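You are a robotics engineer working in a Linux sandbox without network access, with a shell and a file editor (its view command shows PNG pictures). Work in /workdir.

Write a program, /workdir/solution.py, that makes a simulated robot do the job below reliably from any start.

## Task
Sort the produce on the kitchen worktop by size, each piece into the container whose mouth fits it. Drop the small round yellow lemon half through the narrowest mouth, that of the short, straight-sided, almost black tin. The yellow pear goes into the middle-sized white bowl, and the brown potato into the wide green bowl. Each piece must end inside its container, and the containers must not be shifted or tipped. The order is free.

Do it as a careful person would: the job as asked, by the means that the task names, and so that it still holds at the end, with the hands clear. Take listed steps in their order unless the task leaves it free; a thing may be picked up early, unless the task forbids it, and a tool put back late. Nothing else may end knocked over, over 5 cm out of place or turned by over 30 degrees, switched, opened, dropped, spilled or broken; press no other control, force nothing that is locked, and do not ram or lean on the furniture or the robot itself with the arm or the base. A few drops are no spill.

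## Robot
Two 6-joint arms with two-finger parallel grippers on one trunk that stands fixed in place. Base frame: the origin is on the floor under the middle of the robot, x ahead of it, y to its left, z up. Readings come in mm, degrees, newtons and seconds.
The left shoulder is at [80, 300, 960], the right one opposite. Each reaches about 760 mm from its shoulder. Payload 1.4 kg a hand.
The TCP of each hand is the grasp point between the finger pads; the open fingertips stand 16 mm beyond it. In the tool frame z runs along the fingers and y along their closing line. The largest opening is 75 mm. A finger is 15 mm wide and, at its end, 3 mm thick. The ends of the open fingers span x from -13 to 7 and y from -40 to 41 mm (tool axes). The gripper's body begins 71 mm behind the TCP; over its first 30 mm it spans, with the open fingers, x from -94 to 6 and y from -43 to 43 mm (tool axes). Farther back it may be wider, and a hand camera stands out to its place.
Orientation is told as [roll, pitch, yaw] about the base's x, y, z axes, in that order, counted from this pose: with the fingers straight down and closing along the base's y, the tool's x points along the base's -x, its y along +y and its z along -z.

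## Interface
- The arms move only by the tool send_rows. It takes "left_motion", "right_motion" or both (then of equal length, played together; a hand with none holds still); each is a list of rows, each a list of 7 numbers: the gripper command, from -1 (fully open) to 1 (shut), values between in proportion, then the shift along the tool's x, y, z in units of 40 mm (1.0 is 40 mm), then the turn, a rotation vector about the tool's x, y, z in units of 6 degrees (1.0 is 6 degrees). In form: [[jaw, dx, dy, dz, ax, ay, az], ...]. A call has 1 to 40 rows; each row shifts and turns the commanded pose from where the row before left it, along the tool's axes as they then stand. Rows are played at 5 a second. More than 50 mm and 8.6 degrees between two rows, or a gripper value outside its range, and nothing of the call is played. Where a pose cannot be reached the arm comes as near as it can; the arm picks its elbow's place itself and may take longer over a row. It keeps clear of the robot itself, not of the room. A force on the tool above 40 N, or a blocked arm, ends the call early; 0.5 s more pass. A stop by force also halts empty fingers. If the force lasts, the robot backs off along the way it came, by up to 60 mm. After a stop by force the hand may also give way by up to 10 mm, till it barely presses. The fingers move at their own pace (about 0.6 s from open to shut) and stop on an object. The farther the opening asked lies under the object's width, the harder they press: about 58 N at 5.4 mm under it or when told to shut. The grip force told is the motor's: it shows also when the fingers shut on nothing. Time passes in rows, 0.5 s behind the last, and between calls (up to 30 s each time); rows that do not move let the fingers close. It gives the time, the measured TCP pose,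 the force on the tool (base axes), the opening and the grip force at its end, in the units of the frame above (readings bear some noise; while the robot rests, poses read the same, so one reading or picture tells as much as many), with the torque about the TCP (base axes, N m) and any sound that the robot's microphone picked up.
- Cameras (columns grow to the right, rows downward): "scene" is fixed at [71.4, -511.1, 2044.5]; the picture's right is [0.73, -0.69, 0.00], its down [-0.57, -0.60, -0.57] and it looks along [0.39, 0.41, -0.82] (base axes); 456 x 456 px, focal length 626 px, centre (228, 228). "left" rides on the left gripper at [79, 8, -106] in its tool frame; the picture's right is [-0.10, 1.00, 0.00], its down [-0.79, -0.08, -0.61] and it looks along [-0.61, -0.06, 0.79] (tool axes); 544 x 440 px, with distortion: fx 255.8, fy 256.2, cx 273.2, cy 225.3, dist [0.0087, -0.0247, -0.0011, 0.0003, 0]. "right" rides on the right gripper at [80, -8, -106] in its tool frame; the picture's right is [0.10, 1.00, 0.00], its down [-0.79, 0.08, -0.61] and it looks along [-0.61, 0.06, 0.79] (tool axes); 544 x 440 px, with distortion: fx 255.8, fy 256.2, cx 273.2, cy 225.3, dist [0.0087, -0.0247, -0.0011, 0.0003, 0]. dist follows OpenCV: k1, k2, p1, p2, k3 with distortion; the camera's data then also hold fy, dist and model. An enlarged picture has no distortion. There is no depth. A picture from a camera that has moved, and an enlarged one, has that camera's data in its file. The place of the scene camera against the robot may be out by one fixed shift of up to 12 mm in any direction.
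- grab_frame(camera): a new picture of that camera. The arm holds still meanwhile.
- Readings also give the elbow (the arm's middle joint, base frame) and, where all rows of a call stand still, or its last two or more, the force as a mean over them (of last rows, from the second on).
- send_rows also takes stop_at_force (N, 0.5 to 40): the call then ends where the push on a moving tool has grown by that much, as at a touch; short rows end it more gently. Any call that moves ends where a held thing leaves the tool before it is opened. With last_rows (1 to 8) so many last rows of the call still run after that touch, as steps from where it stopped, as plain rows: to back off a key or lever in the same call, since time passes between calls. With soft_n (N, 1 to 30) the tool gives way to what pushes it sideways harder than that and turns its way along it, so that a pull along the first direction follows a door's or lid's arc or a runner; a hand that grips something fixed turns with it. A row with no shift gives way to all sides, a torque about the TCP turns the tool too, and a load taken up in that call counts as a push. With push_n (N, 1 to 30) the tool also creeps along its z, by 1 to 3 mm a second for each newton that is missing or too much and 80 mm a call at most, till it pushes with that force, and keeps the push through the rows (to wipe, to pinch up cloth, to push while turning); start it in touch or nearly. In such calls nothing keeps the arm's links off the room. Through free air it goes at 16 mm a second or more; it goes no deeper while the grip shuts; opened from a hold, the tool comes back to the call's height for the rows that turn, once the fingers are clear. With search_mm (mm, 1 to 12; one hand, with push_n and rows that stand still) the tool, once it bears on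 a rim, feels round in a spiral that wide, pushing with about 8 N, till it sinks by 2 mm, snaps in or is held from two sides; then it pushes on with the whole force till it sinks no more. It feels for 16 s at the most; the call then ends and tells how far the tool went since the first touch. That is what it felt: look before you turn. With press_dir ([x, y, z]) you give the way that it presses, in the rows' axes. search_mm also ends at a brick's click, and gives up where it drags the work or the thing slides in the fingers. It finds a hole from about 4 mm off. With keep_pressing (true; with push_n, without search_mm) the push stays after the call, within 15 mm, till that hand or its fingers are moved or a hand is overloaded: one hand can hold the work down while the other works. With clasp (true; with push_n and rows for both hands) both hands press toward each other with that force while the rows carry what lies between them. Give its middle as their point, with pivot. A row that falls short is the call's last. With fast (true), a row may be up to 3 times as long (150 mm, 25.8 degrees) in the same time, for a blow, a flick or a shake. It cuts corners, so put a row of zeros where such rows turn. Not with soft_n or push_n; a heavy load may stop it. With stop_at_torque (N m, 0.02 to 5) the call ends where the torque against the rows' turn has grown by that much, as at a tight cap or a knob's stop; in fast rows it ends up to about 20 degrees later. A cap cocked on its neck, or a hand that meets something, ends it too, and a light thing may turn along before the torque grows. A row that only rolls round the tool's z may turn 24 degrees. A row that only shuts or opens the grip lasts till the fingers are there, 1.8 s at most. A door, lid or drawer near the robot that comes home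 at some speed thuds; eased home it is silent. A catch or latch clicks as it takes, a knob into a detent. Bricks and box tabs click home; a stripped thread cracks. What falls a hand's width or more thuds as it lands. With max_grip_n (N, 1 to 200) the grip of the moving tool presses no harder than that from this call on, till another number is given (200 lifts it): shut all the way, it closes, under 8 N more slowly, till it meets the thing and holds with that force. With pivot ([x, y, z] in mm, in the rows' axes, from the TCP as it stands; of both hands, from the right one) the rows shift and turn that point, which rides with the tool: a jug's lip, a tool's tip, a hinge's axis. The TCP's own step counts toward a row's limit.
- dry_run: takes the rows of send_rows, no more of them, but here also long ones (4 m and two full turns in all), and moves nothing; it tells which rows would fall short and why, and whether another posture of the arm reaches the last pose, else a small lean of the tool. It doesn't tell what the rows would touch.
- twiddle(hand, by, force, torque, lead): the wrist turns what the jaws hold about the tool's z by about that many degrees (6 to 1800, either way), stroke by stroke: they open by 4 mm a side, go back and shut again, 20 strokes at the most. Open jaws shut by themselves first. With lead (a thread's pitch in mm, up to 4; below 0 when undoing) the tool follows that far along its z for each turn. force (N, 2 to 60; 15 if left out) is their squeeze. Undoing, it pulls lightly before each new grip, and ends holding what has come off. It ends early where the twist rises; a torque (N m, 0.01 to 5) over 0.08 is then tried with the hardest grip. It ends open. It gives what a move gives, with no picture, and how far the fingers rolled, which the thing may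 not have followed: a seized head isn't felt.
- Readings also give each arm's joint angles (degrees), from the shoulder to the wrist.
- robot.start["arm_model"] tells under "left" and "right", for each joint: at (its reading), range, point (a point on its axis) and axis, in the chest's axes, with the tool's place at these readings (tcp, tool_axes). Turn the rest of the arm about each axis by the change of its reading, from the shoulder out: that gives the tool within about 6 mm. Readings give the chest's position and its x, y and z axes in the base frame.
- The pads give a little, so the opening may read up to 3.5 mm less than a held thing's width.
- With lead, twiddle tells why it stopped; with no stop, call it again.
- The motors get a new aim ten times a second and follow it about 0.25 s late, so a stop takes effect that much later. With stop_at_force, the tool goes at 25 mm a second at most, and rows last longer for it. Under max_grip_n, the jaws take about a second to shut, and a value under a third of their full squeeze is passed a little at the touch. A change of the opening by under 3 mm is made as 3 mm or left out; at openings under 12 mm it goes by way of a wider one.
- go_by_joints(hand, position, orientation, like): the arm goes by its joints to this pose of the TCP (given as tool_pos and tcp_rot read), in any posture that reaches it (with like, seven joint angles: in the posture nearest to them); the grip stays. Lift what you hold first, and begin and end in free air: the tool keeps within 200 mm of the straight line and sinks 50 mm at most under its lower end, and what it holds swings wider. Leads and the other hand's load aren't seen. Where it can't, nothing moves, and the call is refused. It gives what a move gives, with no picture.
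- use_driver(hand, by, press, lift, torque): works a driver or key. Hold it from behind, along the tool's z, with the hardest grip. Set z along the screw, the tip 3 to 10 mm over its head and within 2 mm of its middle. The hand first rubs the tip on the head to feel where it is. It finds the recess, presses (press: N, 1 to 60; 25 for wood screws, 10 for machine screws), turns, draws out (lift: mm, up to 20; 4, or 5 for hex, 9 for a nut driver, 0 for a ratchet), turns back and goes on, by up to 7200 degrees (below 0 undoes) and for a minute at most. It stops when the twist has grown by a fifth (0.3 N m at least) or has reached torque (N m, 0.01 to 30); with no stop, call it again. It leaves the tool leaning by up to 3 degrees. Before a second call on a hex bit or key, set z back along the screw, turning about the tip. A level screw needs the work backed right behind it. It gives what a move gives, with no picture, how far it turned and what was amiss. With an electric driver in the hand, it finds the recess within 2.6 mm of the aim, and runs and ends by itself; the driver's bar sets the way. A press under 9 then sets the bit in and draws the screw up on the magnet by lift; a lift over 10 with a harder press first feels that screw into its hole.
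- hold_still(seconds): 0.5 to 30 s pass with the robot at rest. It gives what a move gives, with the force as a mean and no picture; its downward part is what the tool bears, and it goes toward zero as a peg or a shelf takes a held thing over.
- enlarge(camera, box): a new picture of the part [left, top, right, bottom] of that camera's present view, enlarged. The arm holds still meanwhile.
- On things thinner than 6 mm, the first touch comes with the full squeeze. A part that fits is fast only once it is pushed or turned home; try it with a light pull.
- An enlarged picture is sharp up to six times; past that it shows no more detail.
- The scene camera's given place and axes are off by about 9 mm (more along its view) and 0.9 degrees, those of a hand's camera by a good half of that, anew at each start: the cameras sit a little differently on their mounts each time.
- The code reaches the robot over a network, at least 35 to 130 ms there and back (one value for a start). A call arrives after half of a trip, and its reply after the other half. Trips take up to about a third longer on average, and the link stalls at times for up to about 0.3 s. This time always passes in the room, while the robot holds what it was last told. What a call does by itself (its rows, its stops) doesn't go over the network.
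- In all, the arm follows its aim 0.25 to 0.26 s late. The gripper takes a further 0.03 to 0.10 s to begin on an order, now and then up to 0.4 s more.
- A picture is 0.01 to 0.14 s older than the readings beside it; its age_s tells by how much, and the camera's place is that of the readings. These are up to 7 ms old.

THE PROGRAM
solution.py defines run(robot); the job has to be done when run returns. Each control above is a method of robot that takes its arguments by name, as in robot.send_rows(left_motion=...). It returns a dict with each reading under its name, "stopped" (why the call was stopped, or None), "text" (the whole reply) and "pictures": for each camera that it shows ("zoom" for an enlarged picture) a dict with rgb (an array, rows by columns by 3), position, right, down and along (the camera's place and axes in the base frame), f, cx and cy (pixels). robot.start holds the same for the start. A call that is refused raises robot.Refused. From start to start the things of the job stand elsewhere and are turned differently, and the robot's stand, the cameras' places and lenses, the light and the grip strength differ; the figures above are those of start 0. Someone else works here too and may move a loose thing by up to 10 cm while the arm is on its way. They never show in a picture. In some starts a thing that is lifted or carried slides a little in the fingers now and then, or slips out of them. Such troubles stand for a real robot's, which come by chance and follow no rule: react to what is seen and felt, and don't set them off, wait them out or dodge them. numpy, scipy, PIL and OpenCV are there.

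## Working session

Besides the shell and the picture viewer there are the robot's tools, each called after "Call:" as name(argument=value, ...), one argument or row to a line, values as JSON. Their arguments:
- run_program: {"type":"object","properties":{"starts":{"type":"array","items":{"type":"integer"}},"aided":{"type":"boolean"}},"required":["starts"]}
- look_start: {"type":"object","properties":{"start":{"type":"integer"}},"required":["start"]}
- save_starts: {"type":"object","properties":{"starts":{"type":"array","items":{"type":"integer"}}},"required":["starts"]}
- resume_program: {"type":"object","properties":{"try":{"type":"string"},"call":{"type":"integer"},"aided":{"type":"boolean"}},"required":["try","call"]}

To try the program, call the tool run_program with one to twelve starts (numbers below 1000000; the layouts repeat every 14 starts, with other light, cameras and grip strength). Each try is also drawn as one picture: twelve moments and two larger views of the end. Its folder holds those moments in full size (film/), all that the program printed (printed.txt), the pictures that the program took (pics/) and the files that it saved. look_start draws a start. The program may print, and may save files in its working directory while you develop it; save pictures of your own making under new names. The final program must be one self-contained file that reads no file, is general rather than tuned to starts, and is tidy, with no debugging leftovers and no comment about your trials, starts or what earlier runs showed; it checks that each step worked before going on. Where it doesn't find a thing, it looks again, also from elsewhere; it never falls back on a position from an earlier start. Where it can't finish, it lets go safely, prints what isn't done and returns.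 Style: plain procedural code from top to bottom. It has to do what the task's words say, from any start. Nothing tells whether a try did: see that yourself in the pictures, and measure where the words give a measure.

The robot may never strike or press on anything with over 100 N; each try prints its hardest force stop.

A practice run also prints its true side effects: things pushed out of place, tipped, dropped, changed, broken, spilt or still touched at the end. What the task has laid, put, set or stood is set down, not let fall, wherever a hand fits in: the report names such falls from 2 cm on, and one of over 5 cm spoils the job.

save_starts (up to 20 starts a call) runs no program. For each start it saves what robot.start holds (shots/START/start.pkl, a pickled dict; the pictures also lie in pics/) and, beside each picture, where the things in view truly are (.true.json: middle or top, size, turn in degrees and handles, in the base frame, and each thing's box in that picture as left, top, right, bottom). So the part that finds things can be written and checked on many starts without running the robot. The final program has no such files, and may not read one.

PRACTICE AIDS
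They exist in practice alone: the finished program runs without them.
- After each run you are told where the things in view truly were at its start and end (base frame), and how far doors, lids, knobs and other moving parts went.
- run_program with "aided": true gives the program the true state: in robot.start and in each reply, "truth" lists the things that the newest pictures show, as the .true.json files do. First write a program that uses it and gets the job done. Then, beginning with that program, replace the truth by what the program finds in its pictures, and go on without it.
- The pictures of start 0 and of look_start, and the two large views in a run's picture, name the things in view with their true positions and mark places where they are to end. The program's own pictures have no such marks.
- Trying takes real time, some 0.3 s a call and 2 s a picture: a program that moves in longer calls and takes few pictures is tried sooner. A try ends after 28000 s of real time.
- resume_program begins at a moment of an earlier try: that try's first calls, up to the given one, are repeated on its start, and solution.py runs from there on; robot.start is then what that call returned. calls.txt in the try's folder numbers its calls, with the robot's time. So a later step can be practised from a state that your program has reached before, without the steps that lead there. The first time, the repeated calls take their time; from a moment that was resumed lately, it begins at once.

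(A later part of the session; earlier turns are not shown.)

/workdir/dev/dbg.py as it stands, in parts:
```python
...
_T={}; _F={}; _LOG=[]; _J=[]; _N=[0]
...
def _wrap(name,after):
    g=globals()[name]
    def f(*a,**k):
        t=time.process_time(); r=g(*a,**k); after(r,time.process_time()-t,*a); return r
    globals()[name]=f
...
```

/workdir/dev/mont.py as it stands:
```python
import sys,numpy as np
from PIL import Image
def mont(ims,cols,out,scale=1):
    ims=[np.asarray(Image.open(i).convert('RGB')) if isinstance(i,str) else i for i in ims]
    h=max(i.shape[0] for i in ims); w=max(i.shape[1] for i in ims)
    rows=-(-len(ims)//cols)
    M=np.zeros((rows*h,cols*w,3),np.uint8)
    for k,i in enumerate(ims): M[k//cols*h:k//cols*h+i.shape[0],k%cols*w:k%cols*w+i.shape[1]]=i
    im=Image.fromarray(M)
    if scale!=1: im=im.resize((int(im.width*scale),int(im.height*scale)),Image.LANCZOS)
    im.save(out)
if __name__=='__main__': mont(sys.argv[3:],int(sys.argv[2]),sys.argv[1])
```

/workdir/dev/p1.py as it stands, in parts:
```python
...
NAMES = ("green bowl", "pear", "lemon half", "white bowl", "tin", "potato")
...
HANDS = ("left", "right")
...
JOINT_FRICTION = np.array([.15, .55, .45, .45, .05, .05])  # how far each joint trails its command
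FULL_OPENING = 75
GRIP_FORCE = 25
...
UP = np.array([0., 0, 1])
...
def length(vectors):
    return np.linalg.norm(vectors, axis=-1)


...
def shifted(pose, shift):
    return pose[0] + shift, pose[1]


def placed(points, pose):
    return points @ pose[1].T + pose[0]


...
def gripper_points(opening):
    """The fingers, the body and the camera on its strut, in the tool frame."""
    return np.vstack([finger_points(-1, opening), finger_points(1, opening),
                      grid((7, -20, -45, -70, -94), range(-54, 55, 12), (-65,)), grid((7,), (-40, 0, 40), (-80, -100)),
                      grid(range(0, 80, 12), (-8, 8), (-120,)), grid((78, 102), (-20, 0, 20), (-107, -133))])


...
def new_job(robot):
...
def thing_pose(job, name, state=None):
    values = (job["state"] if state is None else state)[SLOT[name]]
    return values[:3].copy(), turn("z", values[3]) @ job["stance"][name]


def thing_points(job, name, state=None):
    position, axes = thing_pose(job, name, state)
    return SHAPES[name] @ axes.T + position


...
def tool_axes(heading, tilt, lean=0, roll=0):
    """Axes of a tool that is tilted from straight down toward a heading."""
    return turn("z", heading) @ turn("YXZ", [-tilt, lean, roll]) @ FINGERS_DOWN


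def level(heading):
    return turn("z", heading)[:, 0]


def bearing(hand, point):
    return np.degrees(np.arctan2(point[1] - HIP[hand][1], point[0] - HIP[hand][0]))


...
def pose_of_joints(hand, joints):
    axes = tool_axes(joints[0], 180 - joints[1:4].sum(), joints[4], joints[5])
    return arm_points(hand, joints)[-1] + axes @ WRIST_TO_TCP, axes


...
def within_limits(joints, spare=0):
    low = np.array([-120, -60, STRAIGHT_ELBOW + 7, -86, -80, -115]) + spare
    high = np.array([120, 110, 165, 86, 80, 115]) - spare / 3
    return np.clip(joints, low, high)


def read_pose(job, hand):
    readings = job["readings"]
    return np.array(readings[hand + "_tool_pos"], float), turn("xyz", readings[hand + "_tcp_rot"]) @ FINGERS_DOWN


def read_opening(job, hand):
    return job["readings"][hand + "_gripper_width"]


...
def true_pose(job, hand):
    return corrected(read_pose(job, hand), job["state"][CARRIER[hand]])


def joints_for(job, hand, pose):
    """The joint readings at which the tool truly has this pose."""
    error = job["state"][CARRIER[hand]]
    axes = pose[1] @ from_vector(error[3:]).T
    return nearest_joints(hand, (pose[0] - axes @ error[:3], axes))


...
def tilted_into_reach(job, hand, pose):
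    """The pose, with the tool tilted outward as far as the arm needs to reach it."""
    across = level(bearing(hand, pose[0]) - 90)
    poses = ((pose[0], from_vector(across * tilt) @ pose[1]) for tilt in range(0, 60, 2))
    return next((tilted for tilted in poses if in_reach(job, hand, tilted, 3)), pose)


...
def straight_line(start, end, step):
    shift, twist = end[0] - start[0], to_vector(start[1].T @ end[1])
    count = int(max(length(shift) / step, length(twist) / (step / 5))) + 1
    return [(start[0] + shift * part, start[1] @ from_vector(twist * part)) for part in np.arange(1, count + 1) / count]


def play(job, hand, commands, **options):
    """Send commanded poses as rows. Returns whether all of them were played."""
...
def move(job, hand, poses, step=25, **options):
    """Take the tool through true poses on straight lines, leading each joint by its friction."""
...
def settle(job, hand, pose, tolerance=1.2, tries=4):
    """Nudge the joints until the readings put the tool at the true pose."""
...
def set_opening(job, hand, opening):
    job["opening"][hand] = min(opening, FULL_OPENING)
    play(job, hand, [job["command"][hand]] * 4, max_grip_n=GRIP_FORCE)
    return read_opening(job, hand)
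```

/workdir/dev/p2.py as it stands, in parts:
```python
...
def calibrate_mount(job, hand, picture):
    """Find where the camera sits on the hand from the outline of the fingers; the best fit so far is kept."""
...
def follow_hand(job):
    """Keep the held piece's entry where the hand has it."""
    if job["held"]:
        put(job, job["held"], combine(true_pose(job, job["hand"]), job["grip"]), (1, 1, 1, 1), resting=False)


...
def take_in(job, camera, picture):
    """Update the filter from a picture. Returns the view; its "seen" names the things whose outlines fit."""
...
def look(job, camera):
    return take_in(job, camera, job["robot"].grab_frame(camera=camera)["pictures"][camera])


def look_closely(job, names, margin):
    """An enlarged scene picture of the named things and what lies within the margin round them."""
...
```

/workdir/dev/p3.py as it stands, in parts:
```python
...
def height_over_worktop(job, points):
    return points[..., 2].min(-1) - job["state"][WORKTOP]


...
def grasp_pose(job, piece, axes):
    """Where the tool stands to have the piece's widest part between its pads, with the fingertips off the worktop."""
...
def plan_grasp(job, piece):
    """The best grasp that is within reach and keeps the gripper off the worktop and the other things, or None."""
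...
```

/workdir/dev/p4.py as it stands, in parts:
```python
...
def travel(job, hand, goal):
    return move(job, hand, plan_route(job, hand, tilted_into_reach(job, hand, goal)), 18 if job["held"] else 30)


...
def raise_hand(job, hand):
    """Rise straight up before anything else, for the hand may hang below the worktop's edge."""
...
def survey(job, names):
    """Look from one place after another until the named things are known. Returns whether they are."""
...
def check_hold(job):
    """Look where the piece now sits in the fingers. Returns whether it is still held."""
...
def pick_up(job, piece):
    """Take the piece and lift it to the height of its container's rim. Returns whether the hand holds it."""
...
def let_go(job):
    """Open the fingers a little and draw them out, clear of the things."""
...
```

```bash
cd /workdir && cat > dev/ed.py <<'E'
class F:
    def __init__(s,n): s.n=f'/workdir/dev/{n}.py'; s.p=open(s.n).read()
    def sub(s,a,b,new):
        i=s.p.index(a); j=s.p.index(b,i+1) if b else len(s.p); s.p=s.p[:i]+new+s.p[j:]; return s.w()
    def rep(s,a,b):
        assert a in s.p,a; s.p=s.p.replace(a,b); return s.w()
    def w(s): open(s.n,'w').write(s.p); return s
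E
cd dev && python3 - <<'E'
from ed import F
p=F('p1')
p.rep('''np.array([.15, .55, .45, .45, .05, .05])  # how far each joint trails its command
''','''np.array([.18, .65, .42, .48, .3, .25])  # how far each joint trails its command
JOINT_GIVE = np.array([.041, .041, .041, .33, .33, .33])  # how far it yields to 1 N on a lever of 1 mm per degree
''')
p.rep('''POTATO_HALF_SIZE = (46, 32, 26.5)
''','''POTATO_HALF_SIZE = (46, 32, 26.5)
WEIGHTS = {"pear": 2., "lemon half": .65, "potato": 1.8}
''')
p.rep('''"opening": dict.fromkeys(HANDS, FULL_OPENING)}''','''
           "opening": dict.fromkeys(HANDS, FULL_OPENING), "weight": dict.fromkeys(HANDS, 0.)}''').rep('"inside": {}, \n','"inside": {},\n')
p.rep('''def nearest_joints(''','''def levers(hand, joints):
    """How far the fingers rise for one degree of each joint."""
    heights = [pose_of_joints(hand, joints + nudge)[0][2] for nudge in np.eye(6)]
    return heights - pose_of_joints(hand, joints)[0][2]


def nearest_joints(''')
p.sub('def move(job','def set_opening','''def move(job, hand, poses, step=25, **options):
    """Take the tool through true poses on straight lines, leading each joint by its friction and its sag."""
    path = [true_pose(job, hand)]
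    for pose in poses:
        path += straight_line(path[-1], pose, step)
    joints = nearest_joints(hand, read_pose(job, hand))
    uplift = job["weight"][hand] * JOINT_GIVE
    lead = nearest_joints(hand, job["command"][hand]) - uplift * levers(hand, joints) - joints
    commands = [job["command"][hand]]
    for pose in path[1:]:
        wanted = within_limits(joints_for(job, hand, pose))
        lead = np.clip(lead + 4 * (wanted - joints), -JOINT_FRICTION, JOINT_FRICTION)
        joints = wanted
        commands += straight_line(commands[-1], pose_of_joints(hand, joints + lead + uplift * levers(hand, joints)), 40)
    if not play(job, hand, commands[1:] + commands[-1:], **options):
        return False
    too_low = pose_of_joints(hand, joints)[0][2] - read_pose(job, hand)[0][2]
    job["weight"][hand] += (.5 if job["held"] else .2) * too_low / (JOINT_GIVE @ levers(hand, joints) ** 2)
    return True


def trim_height(job, hand, height, below, above):
    """Nudge the elbow, the joint that sticks least, until the tool is within these distances of a height."""
    for _ in range(4):
        too_low = height - true_pose(job, hand)[0][2]
        if -above <= too_low <= below:
            break
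        joints = nearest_joints(hand, job["command"][hand])
        joints[2] += np.clip(too_low, -8, 8) / levers(hand, joints)[2]
        if not play(job, hand, [pose_of_joints(hand, joints)]):
            return False
    return True


''')
p=F('p4')
p.rep('''        if not (move(job, hand, [pose], 15 if distance > 50 else 7) and settle(job, hand, pose, 1.2 + distance / 15)):''','''        if not move(job, hand, [pose], 15 if distance > 50 else 7):''')
p.rep('''return settle(job, hand, grasp_pose(job, piece, plan["axes"]), 1.5)''','''return trim_height(job, hand, grasp_pose(job, piece, true_pose(job, hand)[1])[0][2], 5, 1.5)''')
p.rep('''settle(job, hand, plan["over"], 3) and ''','')
p.rep('''settle(job, hand, pose, 1.5)''','''trim_height(job, hand, pose[0][2], 2.5, 3 + height)''')
p.rep('''    points = placed(np.vstack([gripper_points(read_opening(job, hand)), load''','''    job["weight"][hand] += WEIGHTS[piece]
    points = placed(np.vstack([gripper_points(read_opening(job, hand)), load''')
p.rep('''    job["held"] = None
    pose = true''','''    job["held"], job["weight"][hand] = None, 0
    pose = true''')
p=F('dbg')
p.rep("_run=run","""_wrap('move',lambda r,t,job,h,poses,*a:print('       err',np.round(true_pose(job,h)[0]-poses[-1][0],1),'W %.2f'%job['weight'][h]))
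_run=run""")
E
cd ..; cat > dev/e6.py <<'E'
def run(robot):
    job = new_job(robot)
    for hand in HANDS: calibrate_mount(job, hand, robot.start["pictures"][hand])
    take_in(job, "scene", robot.start["pictures"]["scene"])
    for hand in HANDS: raise_hand(job, hand)
    look_closely(job, list(job["stance"]), 120); survey(job, NAMES); piece='lemon half'
    for k in range(4):
        survey(job,[piece])
        ok=pick_up(job,piece); h=job['hand']; P=true_pose(job,h); n=0
        while ok and n<4:
            ok=move(job,h,[shifted(P,[-30,0,-40]),P],10) and check_hold(job); n+=ok
        print('RESULT',k,n,_T[piece])
        if ok: follow_hand(job); move(job,h,[shifted(P,-UP*(height_over_worktop(job,thing_points(job,piece))-2))],10)
        if job['held']: let_go(job)
E
cat dev/p1.py dev/p2.py dev/p3.py dev/p4.py dev/e6.py dev/dbg.py > solution.py
```

```text
(no output)
```

Call:
run_program(
  starts=[0,2,3],
  aided=true,
)

```text
start 0: the program ran to its end; ended at 131 s after 82 calls; force stops 0; side effects: none; picture: runs/013_start0/film.png
truly, at the start (base frame, mm): pear middle [604.0, -17.0, 963.0], turned 3.0 degrees; white pudding bowl middle [725.0, -21.0, 947.0], turned 3.0 degrees; potato middle [597.0, 123.0, 940.0], turned 3.0 degrees; green cereal bowl middle [706.0, 138.0, 944.0], turned 3.0 degrees; lemon half middle [612.0, -157.0, 930.0], turned 3.0 degrees; pork pie tin middle [731.0, -151.0, 944.0], turned 3.0 degrees; desert magnet middle [447.0, 213.0, 709.0], turned -87.0 degrees; harbour magnet middle [476.0, -345.0, 699.0], turned -87.0 degrees; forest magnet middle [472.0, -266.0, 645.0], turned -87.0 degrees; vineyard magnet middle [440.0, 342.0, 636.0], turned -87.0 degrees; zoo magnet middle [476.0, -344.0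, 623.0], turned -87.0 degrees; castle magnet middle [481.0, -433.0, 655.0], turned -87.0 degrees; highlands magnet middle [485.0, -511.0, 708.0], turned -87.0 degrees; small glass board middle [618.0, 484.0, 911.0], turned 3.0 degrees; safari magnet middle [450.0, 151.0, 614.0], turned -87.0 degrees; glacier magnet middle [457.0, 27.0, 739.0], turned -87.0 degrees
truly, at the end (base frame, mm): pear middle [604.0, -17.0, 963.0], turned 3.0 degrees; white pudding bowl middle [725.0, -21.0, 947.0], turned 3.0 degrees; potato middle [597.0, 123.0, 940.0], turned 3.0 degrees; green cereal bowl middle [706.0, 138.0, 944.0], turned 3.0 degrees; lemon half middle [609.0, -157.0, 930.0], turned 0.0 degrees; pork pie tin middle [731.0, -151.0, 944.0], turned 3.0 degrees; large glass board middle [644.0, -5.0, 911.0], turned 3.0 degrees; small glass board middle [618.0, 484.0, 911.0], turned 3.0 degrees; kitchen roll middle [936.0, -30.0, 1024.0], turned 3.0 degrees; glacier magnet middle [457.0, 27.0, 739.0], turned -87.0 degrees; desert magnet middle [447.0, 213.0, 709.0], turned -87.0 degrees; bag holder middle [991.0, -147.0, 1089.0], turned 3.0 degrees; harbour magnet middle [476.0, -345.0, 699.0], turned -87.0 degrees; grey envelope middle [928.0, -355.0, 910.0], its own corners [[912.0, -476.0, 910.0], [1016.0, -441.0, 909.0], [944.0, -233.0, 909.0], [841.0, -268.0, 910.0]], 100% lying open; white jug middle [897.0, 138.0, 1014.0], turned 83.0 degrees; brown envelope middle [941.0, -362.0, 910.0], its own corners [[908.0, -480.0, 909.0], [1016.0, -459.0, 909.0], [974.0, -244.0, 910.0], [866.0, -264.0, 909.0]], 100% lying open
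inside [] calls 82

start 2: the program ran to its end; ended at 146 s after 92 calls; force stops 0; side effects: none; picture: runs/013_start2/film.png
truly, at the start (base frame, mm): pear middle [604.0, 36.0, 969.0], turned 3.0 degrees; white pudding bowl middle [724.0, 31.0, 953.0], turned 3.0 degrees; potato middle [597.0, 175.0, 946.0], turned 3.0 degrees; green cereal bowl middle [706.0, 191.0, 951.0], turned 3.0 degrees; lemon half middle [611.0, -104.0, 936.0], turned 3.0 degrees; pork pie tin middle [730.0, -98.0, 950.0], turned 3.0 degrees; desert magnet middle [448.0, 266.0, 715.0], turned -87.0 degrees; harbour magnet middle [475.0, -291.0, 705.0], turned -87.0 degrees; highlands magnet middle [483.0, -458.0, 714.0], turned -87.0 degrees; castle magnet middle [479.0, -380.0, 661.0], turned -87.0 degrees; forest magnet middle [471.0, -213.0, 651.0], turned -87.0 degrees; glacier magnet middle [457.0, 81.0, 745.0], turned -87.0 degrees; zoo magnet middle [475.0, -291.0, 629.0], turned -87.0 degrees; vineyard magnet middle [441.0, 395.0, 642.0], turned -87.0 degrees; lakes magnet middle [487.0, -539.0, 745.0], turned -87.0 degrees; safari magnet middle [451.0, 204.0, 620.0], turned -87.0 degrees
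truly, at the end (base frame, mm): pear middle [604.0, 36.0, 969.0], turned 3.0 degrees; white pudding bowl middle [724.0, 31.0, 953.0], turned 3.0 degrees; potato middle [597.0, 175.0, 946.0], turned 3.0 degrees; green cereal bowl middle [706.0, 191.0, 951.0], turned 3.0 degrees; lemon half middle [616.0, -102.0, 936.0], turned 3.0 degrees; pork pie tin middle [730.0, -98.0, 950.0], turned 3.0 degrees; large glass board middle [643.0, 47.0, 917.0], turned 3.0 degrees; glacier magnet middle [457.0, 81.0, 745.0], turned -87.0 degrees; kitchen roll middle [926.0, 21.0, 1030.0], turned 3.0 degrees; forest magnet middle [471.0, -213.0, 651.0], turned -87.0 degrees; desert magnet middle [448.0, 266.0, 715.0], turned -87.0 degrees; bag holder middle [980.0, -96.0, 1095.0], turned 3.0 degrees; small glass board middle [619.0, 537.0, 917.0], turned 3.0 degrees; grey envelope middle [927.0, -303.0, 916.0], its own corners [[910.0, -425.0, 916.0], [1014.0, -390.0, 915.0], [943.0, -181.0, 915.0], [839.0, -217.0, 916.0]], 100% lying open; brown envelope middle [939.0, -311.0, 916.0], its own corners [[905.0, -429.0, 915.0], [1014.0, -408.0, 915.0], [972.0, -192.0, 916.0], [864.0, -213.0, 915.0]], 100% lying open; white jug middle [888.0, 189.0, 1020.0], turned 83.0 degrees
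inside [] calls 92

start 3: the program crashed; ended at 183 s after 105 calls; force stops 0; side effects: none; picture: runs/013_start3/film.png
truly, at the start (base frame, mm): pear middle [622.0, -85.0, 969.0], turned -5.0 degrees; white pudding bowl middle [741.0, -105.0, 952.0], turned -5.0 degrees; potato middle [633.0, 54.0, 945.0], turned -5.0 degrees; green cereal bowl middle [744.0, 55.0, 950.0], turned -5.0 degrees; lemon half middle [611.0, -225.0, 935.0], turned -5.0 degrees; pork pie tin middle [730.0, -235.0, 949.0], turned -5.0 degrees; harbour magnet middle [452.0, -393.0, 704.0], turned -95.0 degrees; desert magnet middle [497.0, 163.0, 714.0], turned -95.0 degrees; forest magnet middle [458.0, -314.0, 650.0], turned -95.0 degrees; vineyard magnet middle [508.0, 293.0, 641.0], turned -95.0 degrees; zoo magnet middle [452.0, -393.0, 628.0], turned -95.0 degrees; castle magnet middle [444.0, -481.0, 660.0], turned -95.0 degrees; highlands magnet middle [438.0, -559.0, 713.0], turned -95.0 degrees; glacier magnet middle [482.0, -22.0, 744.0], turned -95.0 degrees; fjord magnet middle [458.0, -314.0, 574.0], turned -95.0 degrees; small glass board middle [703.0, 410.0, 917.0], turned -5.0 degrees
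truly, at the end (base frame, mm): pear middle [622.0, -85.0, 969.0], turned -5.0 degrees; white pudding bowl middle [741.0, -105.0, 952.0], turned -5.0 degrees; potato middle [633.0, 54.0, 945.0], turned -5.0 degrees; green cereal bowl middle [744.0, 55.0, 950.0], turned -5.0 degrees; lemon half middle [557.0, -154.0, 935.0], turned -4.0 degrees; pork pie tin middle [730.0, -235.0, 949.0], turned -5.0 degrees; small glass board middle [703.0, 410.0, 917.0], turned -5.0 degrees; large glass board middle [663.0, -79.0, 917.0], turned -5.0 degrees; desert magnet middle [497.0, 163.0, 714.0], turned -95.0 degrees
inside [] calls 105
Traceback (most recent call last):
  File "solution.py", line 1299, in run
    try: _run(_Rec(robot))
         ~~~~^^^^^^^^^^^^^
  File "solution.py", line 1241, in run
    ok=pick_up(job,piece); h=job['hand']; P=true_pose(job,h); n=0
  File "solution.py", line 1270, in f
    t=time.process_time(); r=g(*a,**k); after(r,time.process_time()-t,*a); return r
                             ~^^^^^^^^
  File "solution.py", line 1099, in pick_up
    plan = plan_grasp(job, piece)
  File "solution.py", line 1270, in f
    t=time.process_time(); r=g(*a,**k); after(r,time.process_time()-t,*a); return r
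                             ~^^^^^^^^
  File "solution.py", line 937, in plan_grasp
    for _, hand, heading, tilt, lean in grasp_choices(job, piece):
                                        ~~~~~~~~~~~~~^^^^^^^^^^^^
  File "solution.py", line 912, in grasp_choices
    middle, stance = thing_pose(job, piece)
                     ~~~~~~~~~~^^^^^^^^^^^^
  File "solution.py", line 182, in thing_pose
    return values[:3].copy(), turn("z", values[3]) @ job["stance"][name]
                                                     ~~~~~~~~~~~~~^^^^^^
KeyError: 'lemon half'
```

```bash
cd /workdir && for f in runs/013*/out.txt; do echo $f; grep -A1 -e APPROACH $f | grep '#' | cut -c1-100; grep -e HOLD -e RESULT -e "left the" $f | cut -c1-130; done
```

```text
runs/013_start0/out.txt
  #14 t23 r n4 at [ 611.1 -156.1  935.8] tilt 48 F [-2 -1  0] w 56.2 21  
  #39 t62 r n4 at [ 611.8 -154.7  935.1] tilt 48 F [-3  0  0] w 56.7 21  
  #64 t101 r n4 at [ 612.7 -154.6  935. ] tilt 48 F [-4 -1 -1] w 55.8 22  
  #79 t124 r n4 at [ 613.5 -156.3  936. ] tilt 48 F [-2 -2  0] w 55.1 21  
HOLD True [ 9.4  0.2 19.6]
HOLD True [ 9.2  0.4 20.1]
HOLD True [ 9.1  0.3 20.3]
HOLD True [ 9.2  0.2 20.1]
HOLD True [ 9.2  0.2 20.1]
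RESULT 0 4 {'name': 'lemon half', 'centre': [612.0, -154.0, 1002.0], 'size': [65.0, 65.0, 32.0], 'yaw': 3.0, 'tilt': 1, 'foot_top_
HOLD True [ 8.8  0.6 19.1]
HOLD True [ 8.5  0.5 19.8]
HOLD True [ 9.  -0.3 21.9]
HOLD True [ 9.  -0.5 21.9]
HOLD True [ 9.  -0.5 21.9]
RESULT 1 4 {'name': 'lemon half', 'centre': [614.0, -153.0, 1002.0], 'size': [65.0, 65.0, 32.0], 'yaw': 1.0, 'tilt': 2, 'foot_top_
  #65 t103 r n9 at [ 616.5 -154.2 1002.3] tilt 49 F [-1 -1  0] w 28.3 0 stopped in row 7 (right hand): the held thing left the too
RESULT 2 0 {'name': 'lemon half', 'centre': [614.0, -155.0, 930.0], 'size': [65.0, 65.0, 32.0], 'yaw': -1.0, 'tilt': 0, 'foot_top_
  #80 t126 r n9 at [ 615.  -156.2  979.1] tilt 49 F [-3 -1 -1] w 20.5 0 stopped in row 5 (right hand): the held thing left the too
RESULT 3 0 {'name': 'lemon half', 'centre': [609.0, -157.0, 930.0], 'size': [65.0, 65.0, 32.0], 'yaw': 0.0, 'tilt': 0, 'foot_top_z
runs/013_start2/out.txt
  #14 t22 r n4 at [ 605.8 -101.1  939.5] tilt 48 F [-4 -1 -1] w 56.0 22  
  #39 t61 r n4 at [ 607.2 -102.6  940.6] tilt 49 F [1 0 2] w 54.0 24  
  #54 t84 r n4 at [ 611.5 -101.9  937.3] tilt 48 F [-6 -1  0] w 57.1 24  
  #79 t123 r n4 at [ 611.3 -100.6  938.7] tilt 48 F [-5 -2 -1] w 56.0 22  
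HOLD True [ 8.3  0.7 21.3]
HOLD True [ 7.6  0.5 22.5]
HOLD True [ 7.6  0.5 22.5]
HOLD True [ 7.6  0.4 22.6]
HOLD True [ 7.8  0.3 22.4]
RESULT 0 4 {'name': 'lemon half', 'centre': [610.0, -105.0, 1007.0], 'size': [65.0, 65.0, 32.0], 'yaw': 3.0, 'tilt': 0, 'foot_top_
  #40 t64 r n9 at [ 609.1 -103.3 1003.3] tilt 49 F [-5 -2 -1] w 14.6 0 stopped in row 7 (right hand): the held thing left the tool
RESULT 1 0 {'name': 'lemon half', 'centre': [618.0, -104.0, 936.0], 'size': [65.0, 65.0, 32.0], 'yaw': 3.0, 'tilt': 0, 'foot_top_z
HOLD True [ 5.4  0.2 22. ]
HOLD True [ 4.7  0.4 23.2]
HOLD True [ 4.5  0.4 23.6]
HOLD True [ 4.4  0.4 23.7]
HOLD True [ 4.5  0.3 23.6]
RESULT 2 4 {'name': 'lemon half', 'centre': [616.0, -104.0, 1010.0], 'size': [65.0, 65.0, 32.0], 'yaw': 3.0, 'tilt': 0, 'foot_top_
HOLD True [ 7.2  0.4 21.8]
HOLD True [ 6.5  0.4 22.9]
HOLD True [ 6.5  0.4 23. ]
HOLD True [ 6.5  0.4 23.1]
HOLD True [ 6.6  0.4 23.1]
RESULT 3 4 {'name': 'lemon half', 'centre': [616.0, -102.0, 1008.0], 'size': [65.0, 65.0, 32.0], 'yaw': 3.0, 'tilt': 0, 'foot_top_
runs/013_start3/out.txt
  #14 t21 r n4 at [ 603.2 -226.   939.7] tilt 48 F [-5  0  0] w 58.2 20  
  #35 t55 r n4 at [ 579.2 -228.3  989.6] tilt 48 F [0 0 2] w 74.9 0  
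  #46 t68 r n4 at [ 546.6 -158.4  939.5] tilt 48 F [-1  0  1] w 57.9 22  
HOLD True [ 6.9  0.9 19.1]
HOLD True [ 6.7  1.4 19.6]
HOLD True [ 6.7  1.4 19.7]
HOLD True [ 6.6  1.2 19.8]
HOLD True [ 6.6  1.2 19.9]
RESULT 0 4 {'name': 'lemon half', 'centre': [612.0, -225.0, 1007.0], 'size': [65.0, 65.0, 32.0], 'yaw': -5.0, 'tilt': 0, 'foot_top
HOLD True [ 7.3  1.3 17.4]
HOLD True [ 6.9  1.3 18. ]
HOLD True [ 6.8  1.3 18.3]
HOLD True [ 6.9  1.4 18.1]
HOLD True [ 6.9  1.3 18.3]
RESULT 1 4 {'name': 'lemon half', 'centre': [555.0, -155.0, 1006.0], 'size': [65.0, 65.0, 32.0], 'yaw': -4.0, 'tilt': 0, 'foot_top
```

```bash
cd /workdir && sed -n '/RESULT 1/,$p' runs/013_start3/out.txt | grep -v -e '#' -e err | cut -c1-200 | head -12; cat > dev/e7.py <<'E'
def run(robot):
    global GRIP_FORCE
    job = new_job(robot)
    for hand in HANDS: calibrate_mount(job, hand, robot.start["pictures"][hand])
    take_in(job, "scene", robot.start["pictures"]["scene"])
    for hand in HANDS: raise_hand(job, hand)
    look_closely(job, list(job["stance"]), 120); survey(job, NAMES); piece='lemon half'
    plan=plan_grasp(job,piece); h=job['hand']=plan['hand']; rng=np.random.default_rng(int(robot.start['left_tool_pos'][2]*10+robot.start['right_tool_pos'][0]*10))
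    travel(job,h,shifted(grasp_pose(job,piece,plan['axes']),130*plan['way'])); look(job,h); home=thing_pose(job,piece)[0]
    for k in range(36):
        tilt=rng.choice([25,33,41,50]); fwd=rng.choice([-4,0,4,8,12]); dep=rng.choice([2,-1,-4]); GRIP_FORCE=int(rng.choice([8,15,25,50]))
        def G():
            c=thing_pose(job,piece)[0]; hd=bearing(h,c); R=tilted_into_reach(job,h,(c+UP*20,tool_axes(hd,tilt)))[1]
            return (c+fwd*level(hd)+dep*UP-R@[8.7,0,16],R)
        for j in range(3):
            move(job,h,[tilted_into_reach(job,h,shifted(G(),UP*45))],15); c=thing_pose(job,piece)[0]
            if piece in look(job,h)['seen'] and length(c-thing_pose(job,piece)[0])<10: break
        else: print('LOST'); return
        move(job,h,[shifted(G(),UP*25),G()],7); P=true_pose(job,h); tip=P[0]+P[1]@[8.7,0,16]-thing_pose(job,piece)[0]
        w0=set_opening(job,h,0); job['weight'][h]+=.6
        Q=tilted_into_reach(job,h,shifted(P,UP*25)); ok=move(job,h,[Q],8); w1=read_opening(job,h)
        ok2=ok and move(job,h,[shifted(Q,[-25,0,0]),Q,shifted(Q,[-15,0,20]),Q]*3,30); w2=read_opening(job,h)
        print('RESULT',round(np.degrees(np.arccos(-P[1][2,2]))),fwd,dep,GRIP_FORCE,round(tip@level(bearing(h,P[0])),1),round(tip[2],1),w0,w1,w2,int(ok)+int(ok2))
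        if ok2: move(job,h,[shifted(P,(home-c)*[1,1,0]+UP*2)],8)
        job['weight'][h]=.1; set_opening(job,h,75); move(job,h,[tilted_into_reach(job,h,shifted(true_pose(job,h),UP*30))],15); job['weight'][h]=.1
E
cat dev/p1.py dev/p2.py dev/p3.py dev/p4.py dev/e7.py dev/dbg.py > solution.py
```

```text
RESULT 1 4 {'name': 'lemon half', 'centre': [555.0, -155.0, 1006.0], 'size': [65.0, 65.0, 32.0], 'yaw': -4.0, 'tilt': 0, 'foot_top_z': [990.0, 1022.0]}
   search lemon half was [0 0] 0.37 (array([728., 298., 922.]), np.float64(1.0))
LOOK 26 scene z921.9 [-3.3, -12.0, 12.0, 0.5, 0.4, 0.7]  gre 0.87/0.9[0,-2,2] pea 1.00/1.0[-2,-2,3] whi 0.90/1.0[-1,-1,3] tin 0.88/1.0[-3,-4,2] pot 0.87/1.0[0,-3,3]
   search lemon half was [0 0] 0.24 (array([798., 336., 921.]), np.float64(1.0))
LOOK 27 scene z921.9 [-3.6, -12.5, 11.9, 0.4, 0.4, 0.7]  gre 0.91/0.9[-1,-2,2] pea 1.00/1.0[-2,-2,3] whi 0.93/1.0[-1,-2,2] tin 0.90/1.0[-3,-3,2] pot 0.97/1.0[0,-3,3]
   search lemon half was [0 0] 0.34 (array([597., 301., 921.]), np.float64(1.0))
LOOK 28 scene z921.7 [-3.8, -13.3, 11.7, 0.4, 0.4, 0.7]  gre 0.91/0.9[-1,-2,2] pea 0.99/1.0[-2,-2,3] whi 0.97/1.0[-2,-2,2] tin 0.90/1.0[-2,-3,2] pot 0.91/1.0[0,-3,3]
   search lemon half was [0 0] 0 None
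LOOK 29 right z921.7 [3.8, -1.5, -3.4, 0.3, 2.1, 2.8] 
   search lemon half was [0 0] 0.28 (array([ 754., -789.,  924.]), np.float64(1.0))
LOOK 30 left z924.1 [2.6, -0.1, 0.4, -0.3, 6.0, 1.2]  gre 0.96/0.3[0,-2,4] whi 0.79/0.4[-1,-3,5] tin 0.86/0.6[-2,-3,5]
   search lemon half was [0 0] 0 None
```

Call:
run_program(
  starts=[0,7,9],
  aided=true,
)

```text
start 0: the program ran to its end; ended at 86 s after 48 calls; force stops 0; side effects: lemon half broken; picture: runs/014_start0/film.png
truly, at the start (base frame, mm): pear middle [604.0, -17.0, 963.0], turned 3.0 degrees; white pudding bowl middle [725.0, -21.0, 947.0], turned 3.0 degrees; potato middle [597.0, 123.0, 940.0], turned 3.0 degrees; green cereal bowl middle [706.0, 138.0, 944.0], turned 3.0 degrees; lemon half middle [612.0, -157.0, 930.0], turned 3.0 degrees; pork pie tin middle [731.0, -151.0, 944.0], turned 3.0 degrees; desert magnet middle [447.0, 213.0, 709.0], turned -87.0 degrees; harbour magnet middle [476.0, -345.0, 699.0], turned -87.0 degrees; forest magnet middle [472.0, -266.0, 645.0], turned -87.0 degrees; vineyard magnet middle [440.0, 342.0, 636.0], turned -87.0 degrees; zoo magnet middle [476.0, -344.0, 623.0], turned -87.0 degrees; castle magnet middle [481.0, -433.0, 655.0], turned -87.0 degrees; highlands magnet middle [485.0, -511.0, 708.0], turned -87.0 degrees; small glass board middle [618.0, 484.0, 911.0], turned 3.0 degrees; safari magnet middle [450.0, 151.0, 614.0], turned -87.0 degrees; glacier magnet middle [457.0, 27.0, 739.0], turned -87.0 degrees
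truly, at the end (base frame, mm): pear middle [604.0, -17.0, 963.0], turned 3.0 degrees; white pudding bowl middle [725.0, -21.0, 947.0], turned 3.0 degrees; potato middle [597.0, 123.0, 940.0], turned 3.0 degrees; green cereal bowl middle [706.0, 138.0, 944.0], turned 3.0 degrees; lemon half middle [608.0, -155.0, 930.0], turned 2.0 degrees; pork pie tin middle [731.0, -151.0, 944.0], turned 3.0 degrees; large glass board middle [644.0, -5.0, 911.0], turned 3.0 degrees; glacier magnet middle [457.0, 27.0, 739.0], turned -87.0 degrees; harbour magnet middle [476.0, -345.0, 699.0], turned -87.0 degrees; kitchen roll middle [936.0, -30.0, 1024.0], turned 3.0 degrees; forest magnet middle [472.0, -266.0, 645.0], turned -87.0 degrees; small glass board middle [618.0, 484.0, 911.0], turned 3.0 degrees; grey envelope middle [928.0, -355.0, 910.0], its own corners [[912.0, -476.0, 910.0], [1016.0, -441.0, 909.0], [944.0, -233.0, 909.0], [841.0, -268.0, 910.0]], 100% lying open; desert magnet middle [447.0, 213.0, 709.0], turned -87.0 degrees; bag holder middle [991.0, -147.0, 1089.0], turned 3.0 degrees; white jug middle [897.0, 138.0, 1014.0], turned 83.0 degrees
inside [] calls 48

start 7: the program ran to its end; ended at 107 s after 62 calls; force stops 0; side effects: lemon half broken; picture: runs/014_start7/film.png
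truly, at the start (base frame, mm): pear middle [422.0, -463.0, 965.0], turned -47.0 degrees; white pudding bowl middle [496.0, -558.0, 948.0], turned -47.0 degrees; potato middle [525.0, -368.0, 941.0], turned -47.0 degrees; green cereal bowl middle [607.0, -442.0, 946.0], turned -47.0 degrees; lemon half middle [319.0, -558.0, 931.0], turned -47.0 degrees; pork pie tin middle [400.0, -646.0, 945.0], turned -47.0 degrees; harbour magnet middle [88.0, -573.0, 700.0], turned -137.0 degrees; large glass board middle [456.0, -486.0, 913.0], turned -47.0 degrees; forest magnet middle [146.0, -520.0, 646.0], turned -137.0 degrees; highlands magnet middle [-34.0, -686.0, 709.0], turned -137.0 degrees; castle magnet middle [23.0, -633.0, 656.0], turned -137.0 degrees; zoo magnet middle [88.0, -573.0, 624.0], turned -137.0 degrees; glacier magnet middle [363.0, -321.0, 740.0], turned -137.0 degrees; lakes magnet middle [-94.0, -741.0, 740.0], turned -137.0 degrees; fjord magnet middle [146.0, -520.0, 570.0], turned -137.0 degrees; islands magnet middle [-37.0, -688.0, 634.0], turned -137.0 degrees
truly, at the end (base frame, mm): pear middle [422.0, -463.0, 965.0], turned -47.0 degrees; white pudding bowl middle [496.0, -558.0, 948.0], turned -47.0 degrees; potato middle [525.0, -368.0, 941.0], turned -47.0 degrees; green cereal bowl middle [607.0, -442.0, 946.0], turned -47.0 degrees; lemon half middle [322.0, -557.0, 931.0], turned -52.0 degrees; pork pie tin middle [400.0, -646.0, 945.0], turned -47.0 degrees; large glass board middle [456.0, -486.0, 913.0], turned -47.0 degrees; glacier magnet middle [363.0, -321.0, 740.0], turned -137.0 degrees; harbour magnet middle [88.0, -573.0, 700.0], turned -137.0 degrees; kitchen roll middle [624.0, -727.0, 1025.0], turned -47.0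 degrees; forest magnet middle [146.0, -520.0, 646.0], turned -137.0 degrees; grey envelope middle [368.0, -928.0, 911.0], its own corners [[264.0, -993.0, 911.0], [358.0, -1050.0, 911.0], [473.0, -863.0, 911.0], [379.0, -805.0, 911.0]], 100% lying open; brown envelope middle [371.0, -942.0, 911.0], its own corners [[258.0, -992.0, 911.0], [343.0, -1062.0, 911.0], [483.0, -892.0, 911.0], [398.0, -822.0, 910.0]], 100% lying open; bag holder middle [568.0, -843.0, 1090.0], turned -47.0 degrees; reef magnet middle [369.0, -315.0, 645.0], turned -137.0 degrees; white jug middle [729.0, -590.0, 1015.0], turned 33.0 degrees
inside [] calls 62

start 9: the program ran to its end; ended at 83 s after 48 calls; force stops 0; side effects: lemon half broken; picture: runs/014_start9/film.png
truly, at the start (base frame, mm): pear middle [449.0, -448.0, 963.0], turned -47.0 degrees; white pudding bowl middle [523.0, -542.0, 947.0], turned -47.0 degrees; potato middle [551.0, -352.0, 940.0], turned -47.0 degrees; green cereal bowl middle [633.0, -426.0, 944.0], turned -47.0 degrees; lemon half middle [346.0, -543.0, 930.0], turned -47.0 degrees; pork pie tin middle [428.0, -631.0, 944.0], turned -47.0 degrees; harbour magnet middle [116.0, -560.0, 699.0], turned -137.0 degrees; forest magnet middle [173.0, -506.0, 645.0], turned -137.0 degrees; large glass board middle [483.0, -470.0, 911.0], turned -47.0 degrees; castle magnet middle [51.0, -620.0, 655.0], turned -137.0 degrees; zoo magnet middle [116.0, -560.0, 623.0], turned -137.0 degrees; fjord magnet middle [173.0, -506.0, 569.0], turned -137.0 degrees; moors magnet middle [53.0, -619.0, 579.0], turned -137.0 degrees; dunes magnet middle [114.0, -561.0, 546.0], turned -137.0 degrees; grey envelope middle [398.0, -913.0,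 910.0], its own corners [[294.0, -979.0, 910.0], [388.0, -1035.0, 909.0], [502.0, -847.0, 909.0], [408.0, -790.0, 909.0]], 100% lying open
truly, at the end (base frame, mm): pear middle [449.0, -448.0, 963.0], turned -47.0 degrees; white pudding bowl middle [523.0, -542.0, 947.0], turned -47.0 degrees; potato middle [551.0, -352.0, 940.0], turned -47.0 degrees; green cereal bowl middle [633.0, -426.0, 944.0], turned -47.0 degrees; lemon half middle [349.0, -544.0, 930.0], turned -47.0 degrees; pork pie tin middle [428.0, -631.0, 944.0], turned -47.0 degrees; large glass board middle [483.0, -470.0, 911.0], turned -47.0 degrees; grey envelope middle [398.0, -913.0, 910.0], its own corners [[294.0, -979.0, 910.0], [388.0, -1035.0, 909.0], [502.0, -847.0, 909.0], [408.0, -790.0, 909.0]], 100% lying open; brown envelope middle [400.0, -927.0, 909.0], its own corners [[288.0, -978.0, 909.0], [374.0, -1047.0, 909.0], [512.0, -876.0, 910.0], [427.0, -807.0, 909.0]], 100% lying open; kitchen roll middle [722.0, -685.0, 1024.0], turned -47.0 degrees; white envelope middle [403.0, -941.0, 909.0], its own corners [[285.0, -976.0, 909.0], [359.0, -1056.0, 909.0], [521.0, -907.0, 909.0], [446.0, -826.0, 909.0]], 100% lying open; bag holder middle [667.0, -801.0, 1089.0], turned -47.0 degrees
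inside [] calls 48
```

```bash
cd /workdir && for f in runs/014*/out.txt; do grep -e RESULT -e LOST $f | cut -c8- | sort -k4,4n -k1,1n -k2,2n > /tmp/$(basename $(dirname $f)).txt; done; paste /tmp/014*.txt | column -t -s$'\t'
```

```text
bash: column: command not found
```

```bash
cd /workdir && for f in runs/014*/out.txt; do grep -e RESULT -e LOST $f; tail -14 $f | cut -c1-170; done; python3 - <<'E'
import sys,glob; sys.path.insert(0,'dev')
from mont import mont
mont(sorted(glob.glob('runs/014_start0/o*.jpg'))[-1:]+sorted(glob.glob('runs/014_start7/o*.jpg'))[-1:]+['runs/013_start3/o%d.jpg'%k for k in (26,27,29,30,31,35)],4,'dev/v.png',.7)
E
```

```text
RESULT 51 -4 -4 8 -1.3 -0.5 60.1 60.1 55.1 1
RESULT 50 0 -4 8 -2.9 -0.0 60.5 60.5 60.5 2
RESULT 41 4 -1 8 1.6 3.2 58.9 58.9 57.9 2
RESULT 42 0 -4 50 1.9 -0.0 49.7 46.5 46.5 2
LOST
       err [-0.4 -0.3 -0.8] W 0.12
  #43 t83 r n4 at [ 599.2 -151.   982.2] tilt 33 F [6 1 2] w 74.6 0  
       err [ 0.8 -1.   1.4] W 0.05
   search lemon half was [0.33 1.  ] 0.6 (array([ 620., -150.,  905.]), np.float64(1.0))
LOOK 8 right z915.7 [1.5, -1.9, -0.2, -0.1, 1.5, 5.4]  gre 0.79/0.2[3,1,2] pea 0.79/0.9[3,-2,2] lem 0.33/1.0[-4,6,2] whi 0.71/0.4[2,0,2] tin 0.97/0.7[1,0,2] pot 0.88/0.2[
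  #45 t84 r n2 at [ 598.5 -150.3  981. ] tilt 33 F [-1 -1 -2] w 74.6 0  
       err [ 0.2 -0.2  0.1] W 0.05
   search lemon half was [0.4 1. ] 0.63 (array([ 620., -149.,  904.]), np.float64(1.0))
LOOK 9 right z915.7 [1.5, -2.1, -0.0, -0.1, 1.5, 5.4]  gre 0.66/0.2[3,1,2] pea 0.84/0.9[3,-2,2] lem 0.40/1.0[-4,6,2] whi 0.75/0.4[2,0,2] tin 0.98/0.7[1,0,2] pot 0.83/0.3[
  #47 t86 r n2 at [ 598.6 -150.1  980.9] tilt 33 F [-1 -1 -1] w 74.6 0  
       err [ 0.2  0.1 -0. ] W 0.05
   search lemon half was [0.38 1.  ] 0.6 (array([ 620., -150.,  904.]), np.float64(1.0))
LOOK 10 right z915.7 [1.5, -2.2, -0.0, -0.1, 1.6, 5.5]  gre 0.71/0.2[3,1,2] pea 0.82/0.9[3,-1,2] lem 0.38/1.0[-4,6,2] whi 0.77/0.4[2,0,2] tin 0.99/0.7[1,0,2] pot 0.89/0.3
LOST
RESULT 50 8 -1 15 10.2 -0.4 56.3 56.3 56.3 2
RESULT 25 4 -1 8 6.1 1.4 58.8 48.6 48.6 0
RESULT 25 -4 2 15 -3.6 1.9 59.5 59.5 59.5 2
RESULT 33 12 2 15 12.5 1.2 37.1 17.5 17.5 0
RESULT 25 -4 2 15 -2.1 2.2 59.8 59.8 59.8 2
RESULT 41 8 2 50 7.4 0.0 46.9 44.4 44.1 2
LOST
       err [-0.4  0.7  0.8] W 0.07
  #57 t104 r n4 at [ 316.  -539.8  977.2] tilt 50 F [ 3 -2  1] w 74.9 0  
       err [0.2 0.  2.2] W 0.02
   search lemon half was [0.23 1.  ] 0.66 (array([ 323., -557.,  913.]), np.float64(1.0))
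LOOK 9 right z913.5 [-0.1, 1.2, -3.0, 0.1, -1.0, -0.0]  pea 0.86/0.8[7,6,-2] lem 0.23/1.0[-4,15,-1] whi 0.76/0.6[5,6,-2] tin 0.96/0.7[6,6,-2]
  #59 t106 r n2 at [ 316.4 -540.7  973.9] tilt 50 F [-1  1  2] w 74.9 0  
       err [ 0.3 -0.4 -1. ] W 0.06
   search lemon half was [0.25 1.  ] 0.58 (array([ 324., -557.,  913.]), np.float64(1.0))
LOOK 10 right z913.5 [-0.6, 1.6, -3.1, 0.0, -1.0, -0.1]  pea 0.86/0.8[7,5,-2] lem 0.25/1.0[-4,15,-1] whi 0.84/0.6[5,6,-2] tin 0.98/0.6[6,5,-2]
  #61 t107 r n2 at [ 316.3 -540.5  974.3] tilt 50 F [ 1 -2  0] w 74.9 0  
       err [-0.  -0.1 -0.6] W 0.08
   search lemon half was [0.26 1.  ] 0.58 (array([ 325., -558.,  913.]), np.float64(1.0))
LOOK 11 right z913.5 [-0.7, 1.6, -3.1, 0.0, -0.9, -0.1]  pea 0.91/0.8[7,5,-2] lem 0.26/1.0[-4,15,-1] whi 0.73/0.6[6,6,-2] tin 0.93/0.6[6,5,-2]
LOST
RESULT 41 8 2 25 7.9 1.7 56.7 56.7 56.7 2
RESULT 50 4 -1 25 5.7 -1.2 57.4 57.4 57.4 2
RESULT 33 0 -1 8 -0.1 -0.3 59.8 59.8 59.8 2
RESULT 41 8 -1 50 9.3 -1.2 45.0 42.5 42.5 2
LOST
       err [-1.3  0.4  0.8] W 0.07
  #43 t80 r n4 at [ 346.9 -541.   974.7] tilt 33 F [-3  3 -2] w 74.7 0  
       err [-1.3  1.2 -1.9] W 0.20
   search lemon half was [0.37 1.  ] 0.49 (array([ 361., -550.,  901.]), np.float64(1.0))
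LOOK 7 right z913.8 [1.1, 0.7, -1.7, -0.4, -0.4, -2.4]  pea 0.85/0.8[1,0,0] lem 0.37/1.0[0,1,0] whi 0.83/0.6[3,0,0] tin 0.93/0.8[1,1,0]
  #45 t82 r n2 at [ 348.2 -542.1  975.7] tilt 33 F [-2  3 -2] w 74.7 0  
       err [ 0.1 -0.1 -0.7] W 0.24
   search lemon half was [0.4 1. ] 0.57 (array([ 361., -546.,  903.]), np.float64(1.0))
LOOK 8 right z913.8 [0.9, 0.7, -1.8, -0.4, -0.3, -2.4]  pea 0.77/0.8[2,0,0] lem 0.40/1.0[0,1,0] whi 0.84/0.6[2,0,0] tin 0.95/0.8[1,1,0]
  #47 t83 r n2 at [ 349.5 -543.   977.4] tilt 33 F [ 0  1 -1] w 74.7 0  
       err [ 1.4 -1.   1. ] W 0.19
   search lemon half was [0.36 1.  ] 0.57 (array([ 363., -547.,  900.]), np.float64(1.0))
LOOK 9 right z913.8 [1.0, 0.6, -1.6, -0.3, -0.3, -2.4]  pea 0.79/0.8[2,0,0] lem 0.36/1.0[0,1,0] whi 0.85/0.6[2,1,0] tin 0.95/0.8[1,1,0]
LOST
```

View /workdir/dev/v.png

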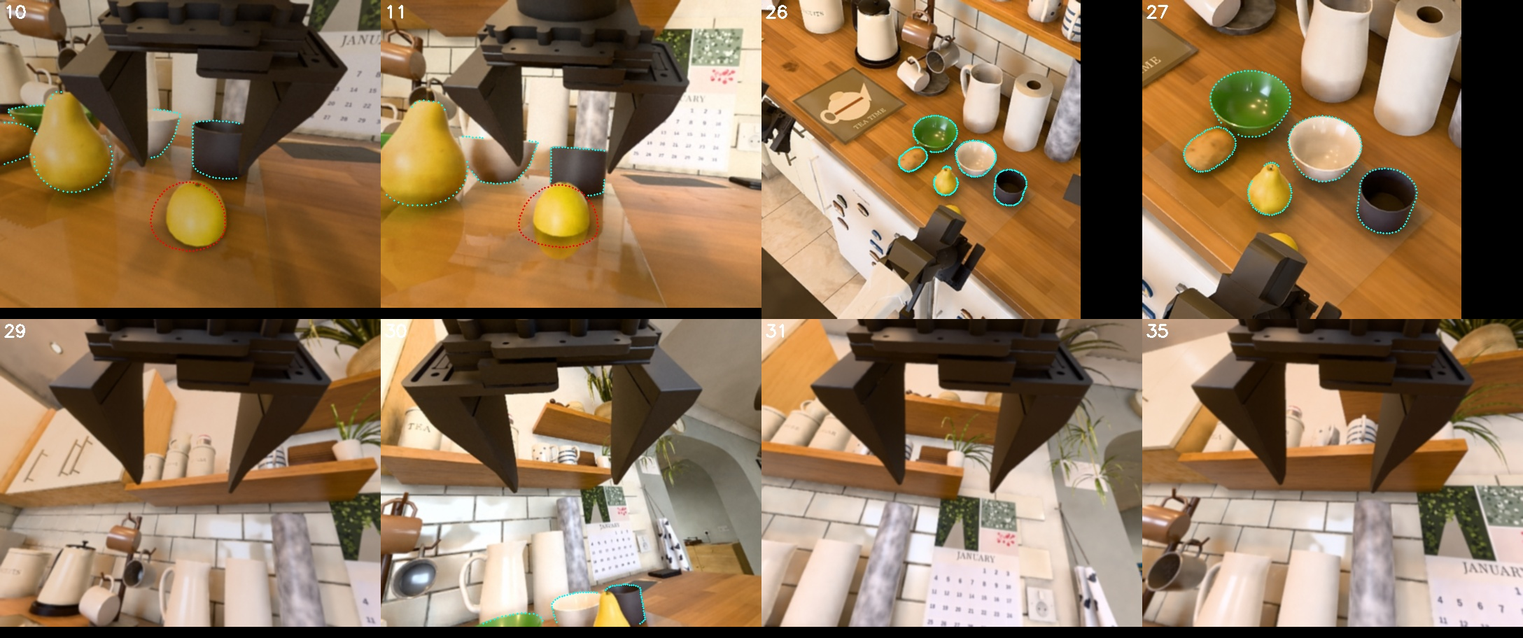

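```bash
cd /workdir
sed -i 's/fwd=rng.choice(\[-4,0,4,8,12\]); dep=rng.choice(\[2,-1,-4\]); GRIP_FORCE=int(rng.choice(\[8,15,25,50\]))/fwd=rng.choice([-12,-9,-6,-3,0,3,6]); dep=rng.choice([4,1,-3]); GRIP_FORCE=int(rng.choice([8,14]))/; s/\[25,33,41,50\]/[25,40,50]/' dev/e7.py; cat dev/p1.py dev/p2.py dev/p3.py dev/p4.py dev/e7.py dev/dbg.py > solution.py
```

```text
(no output)
```

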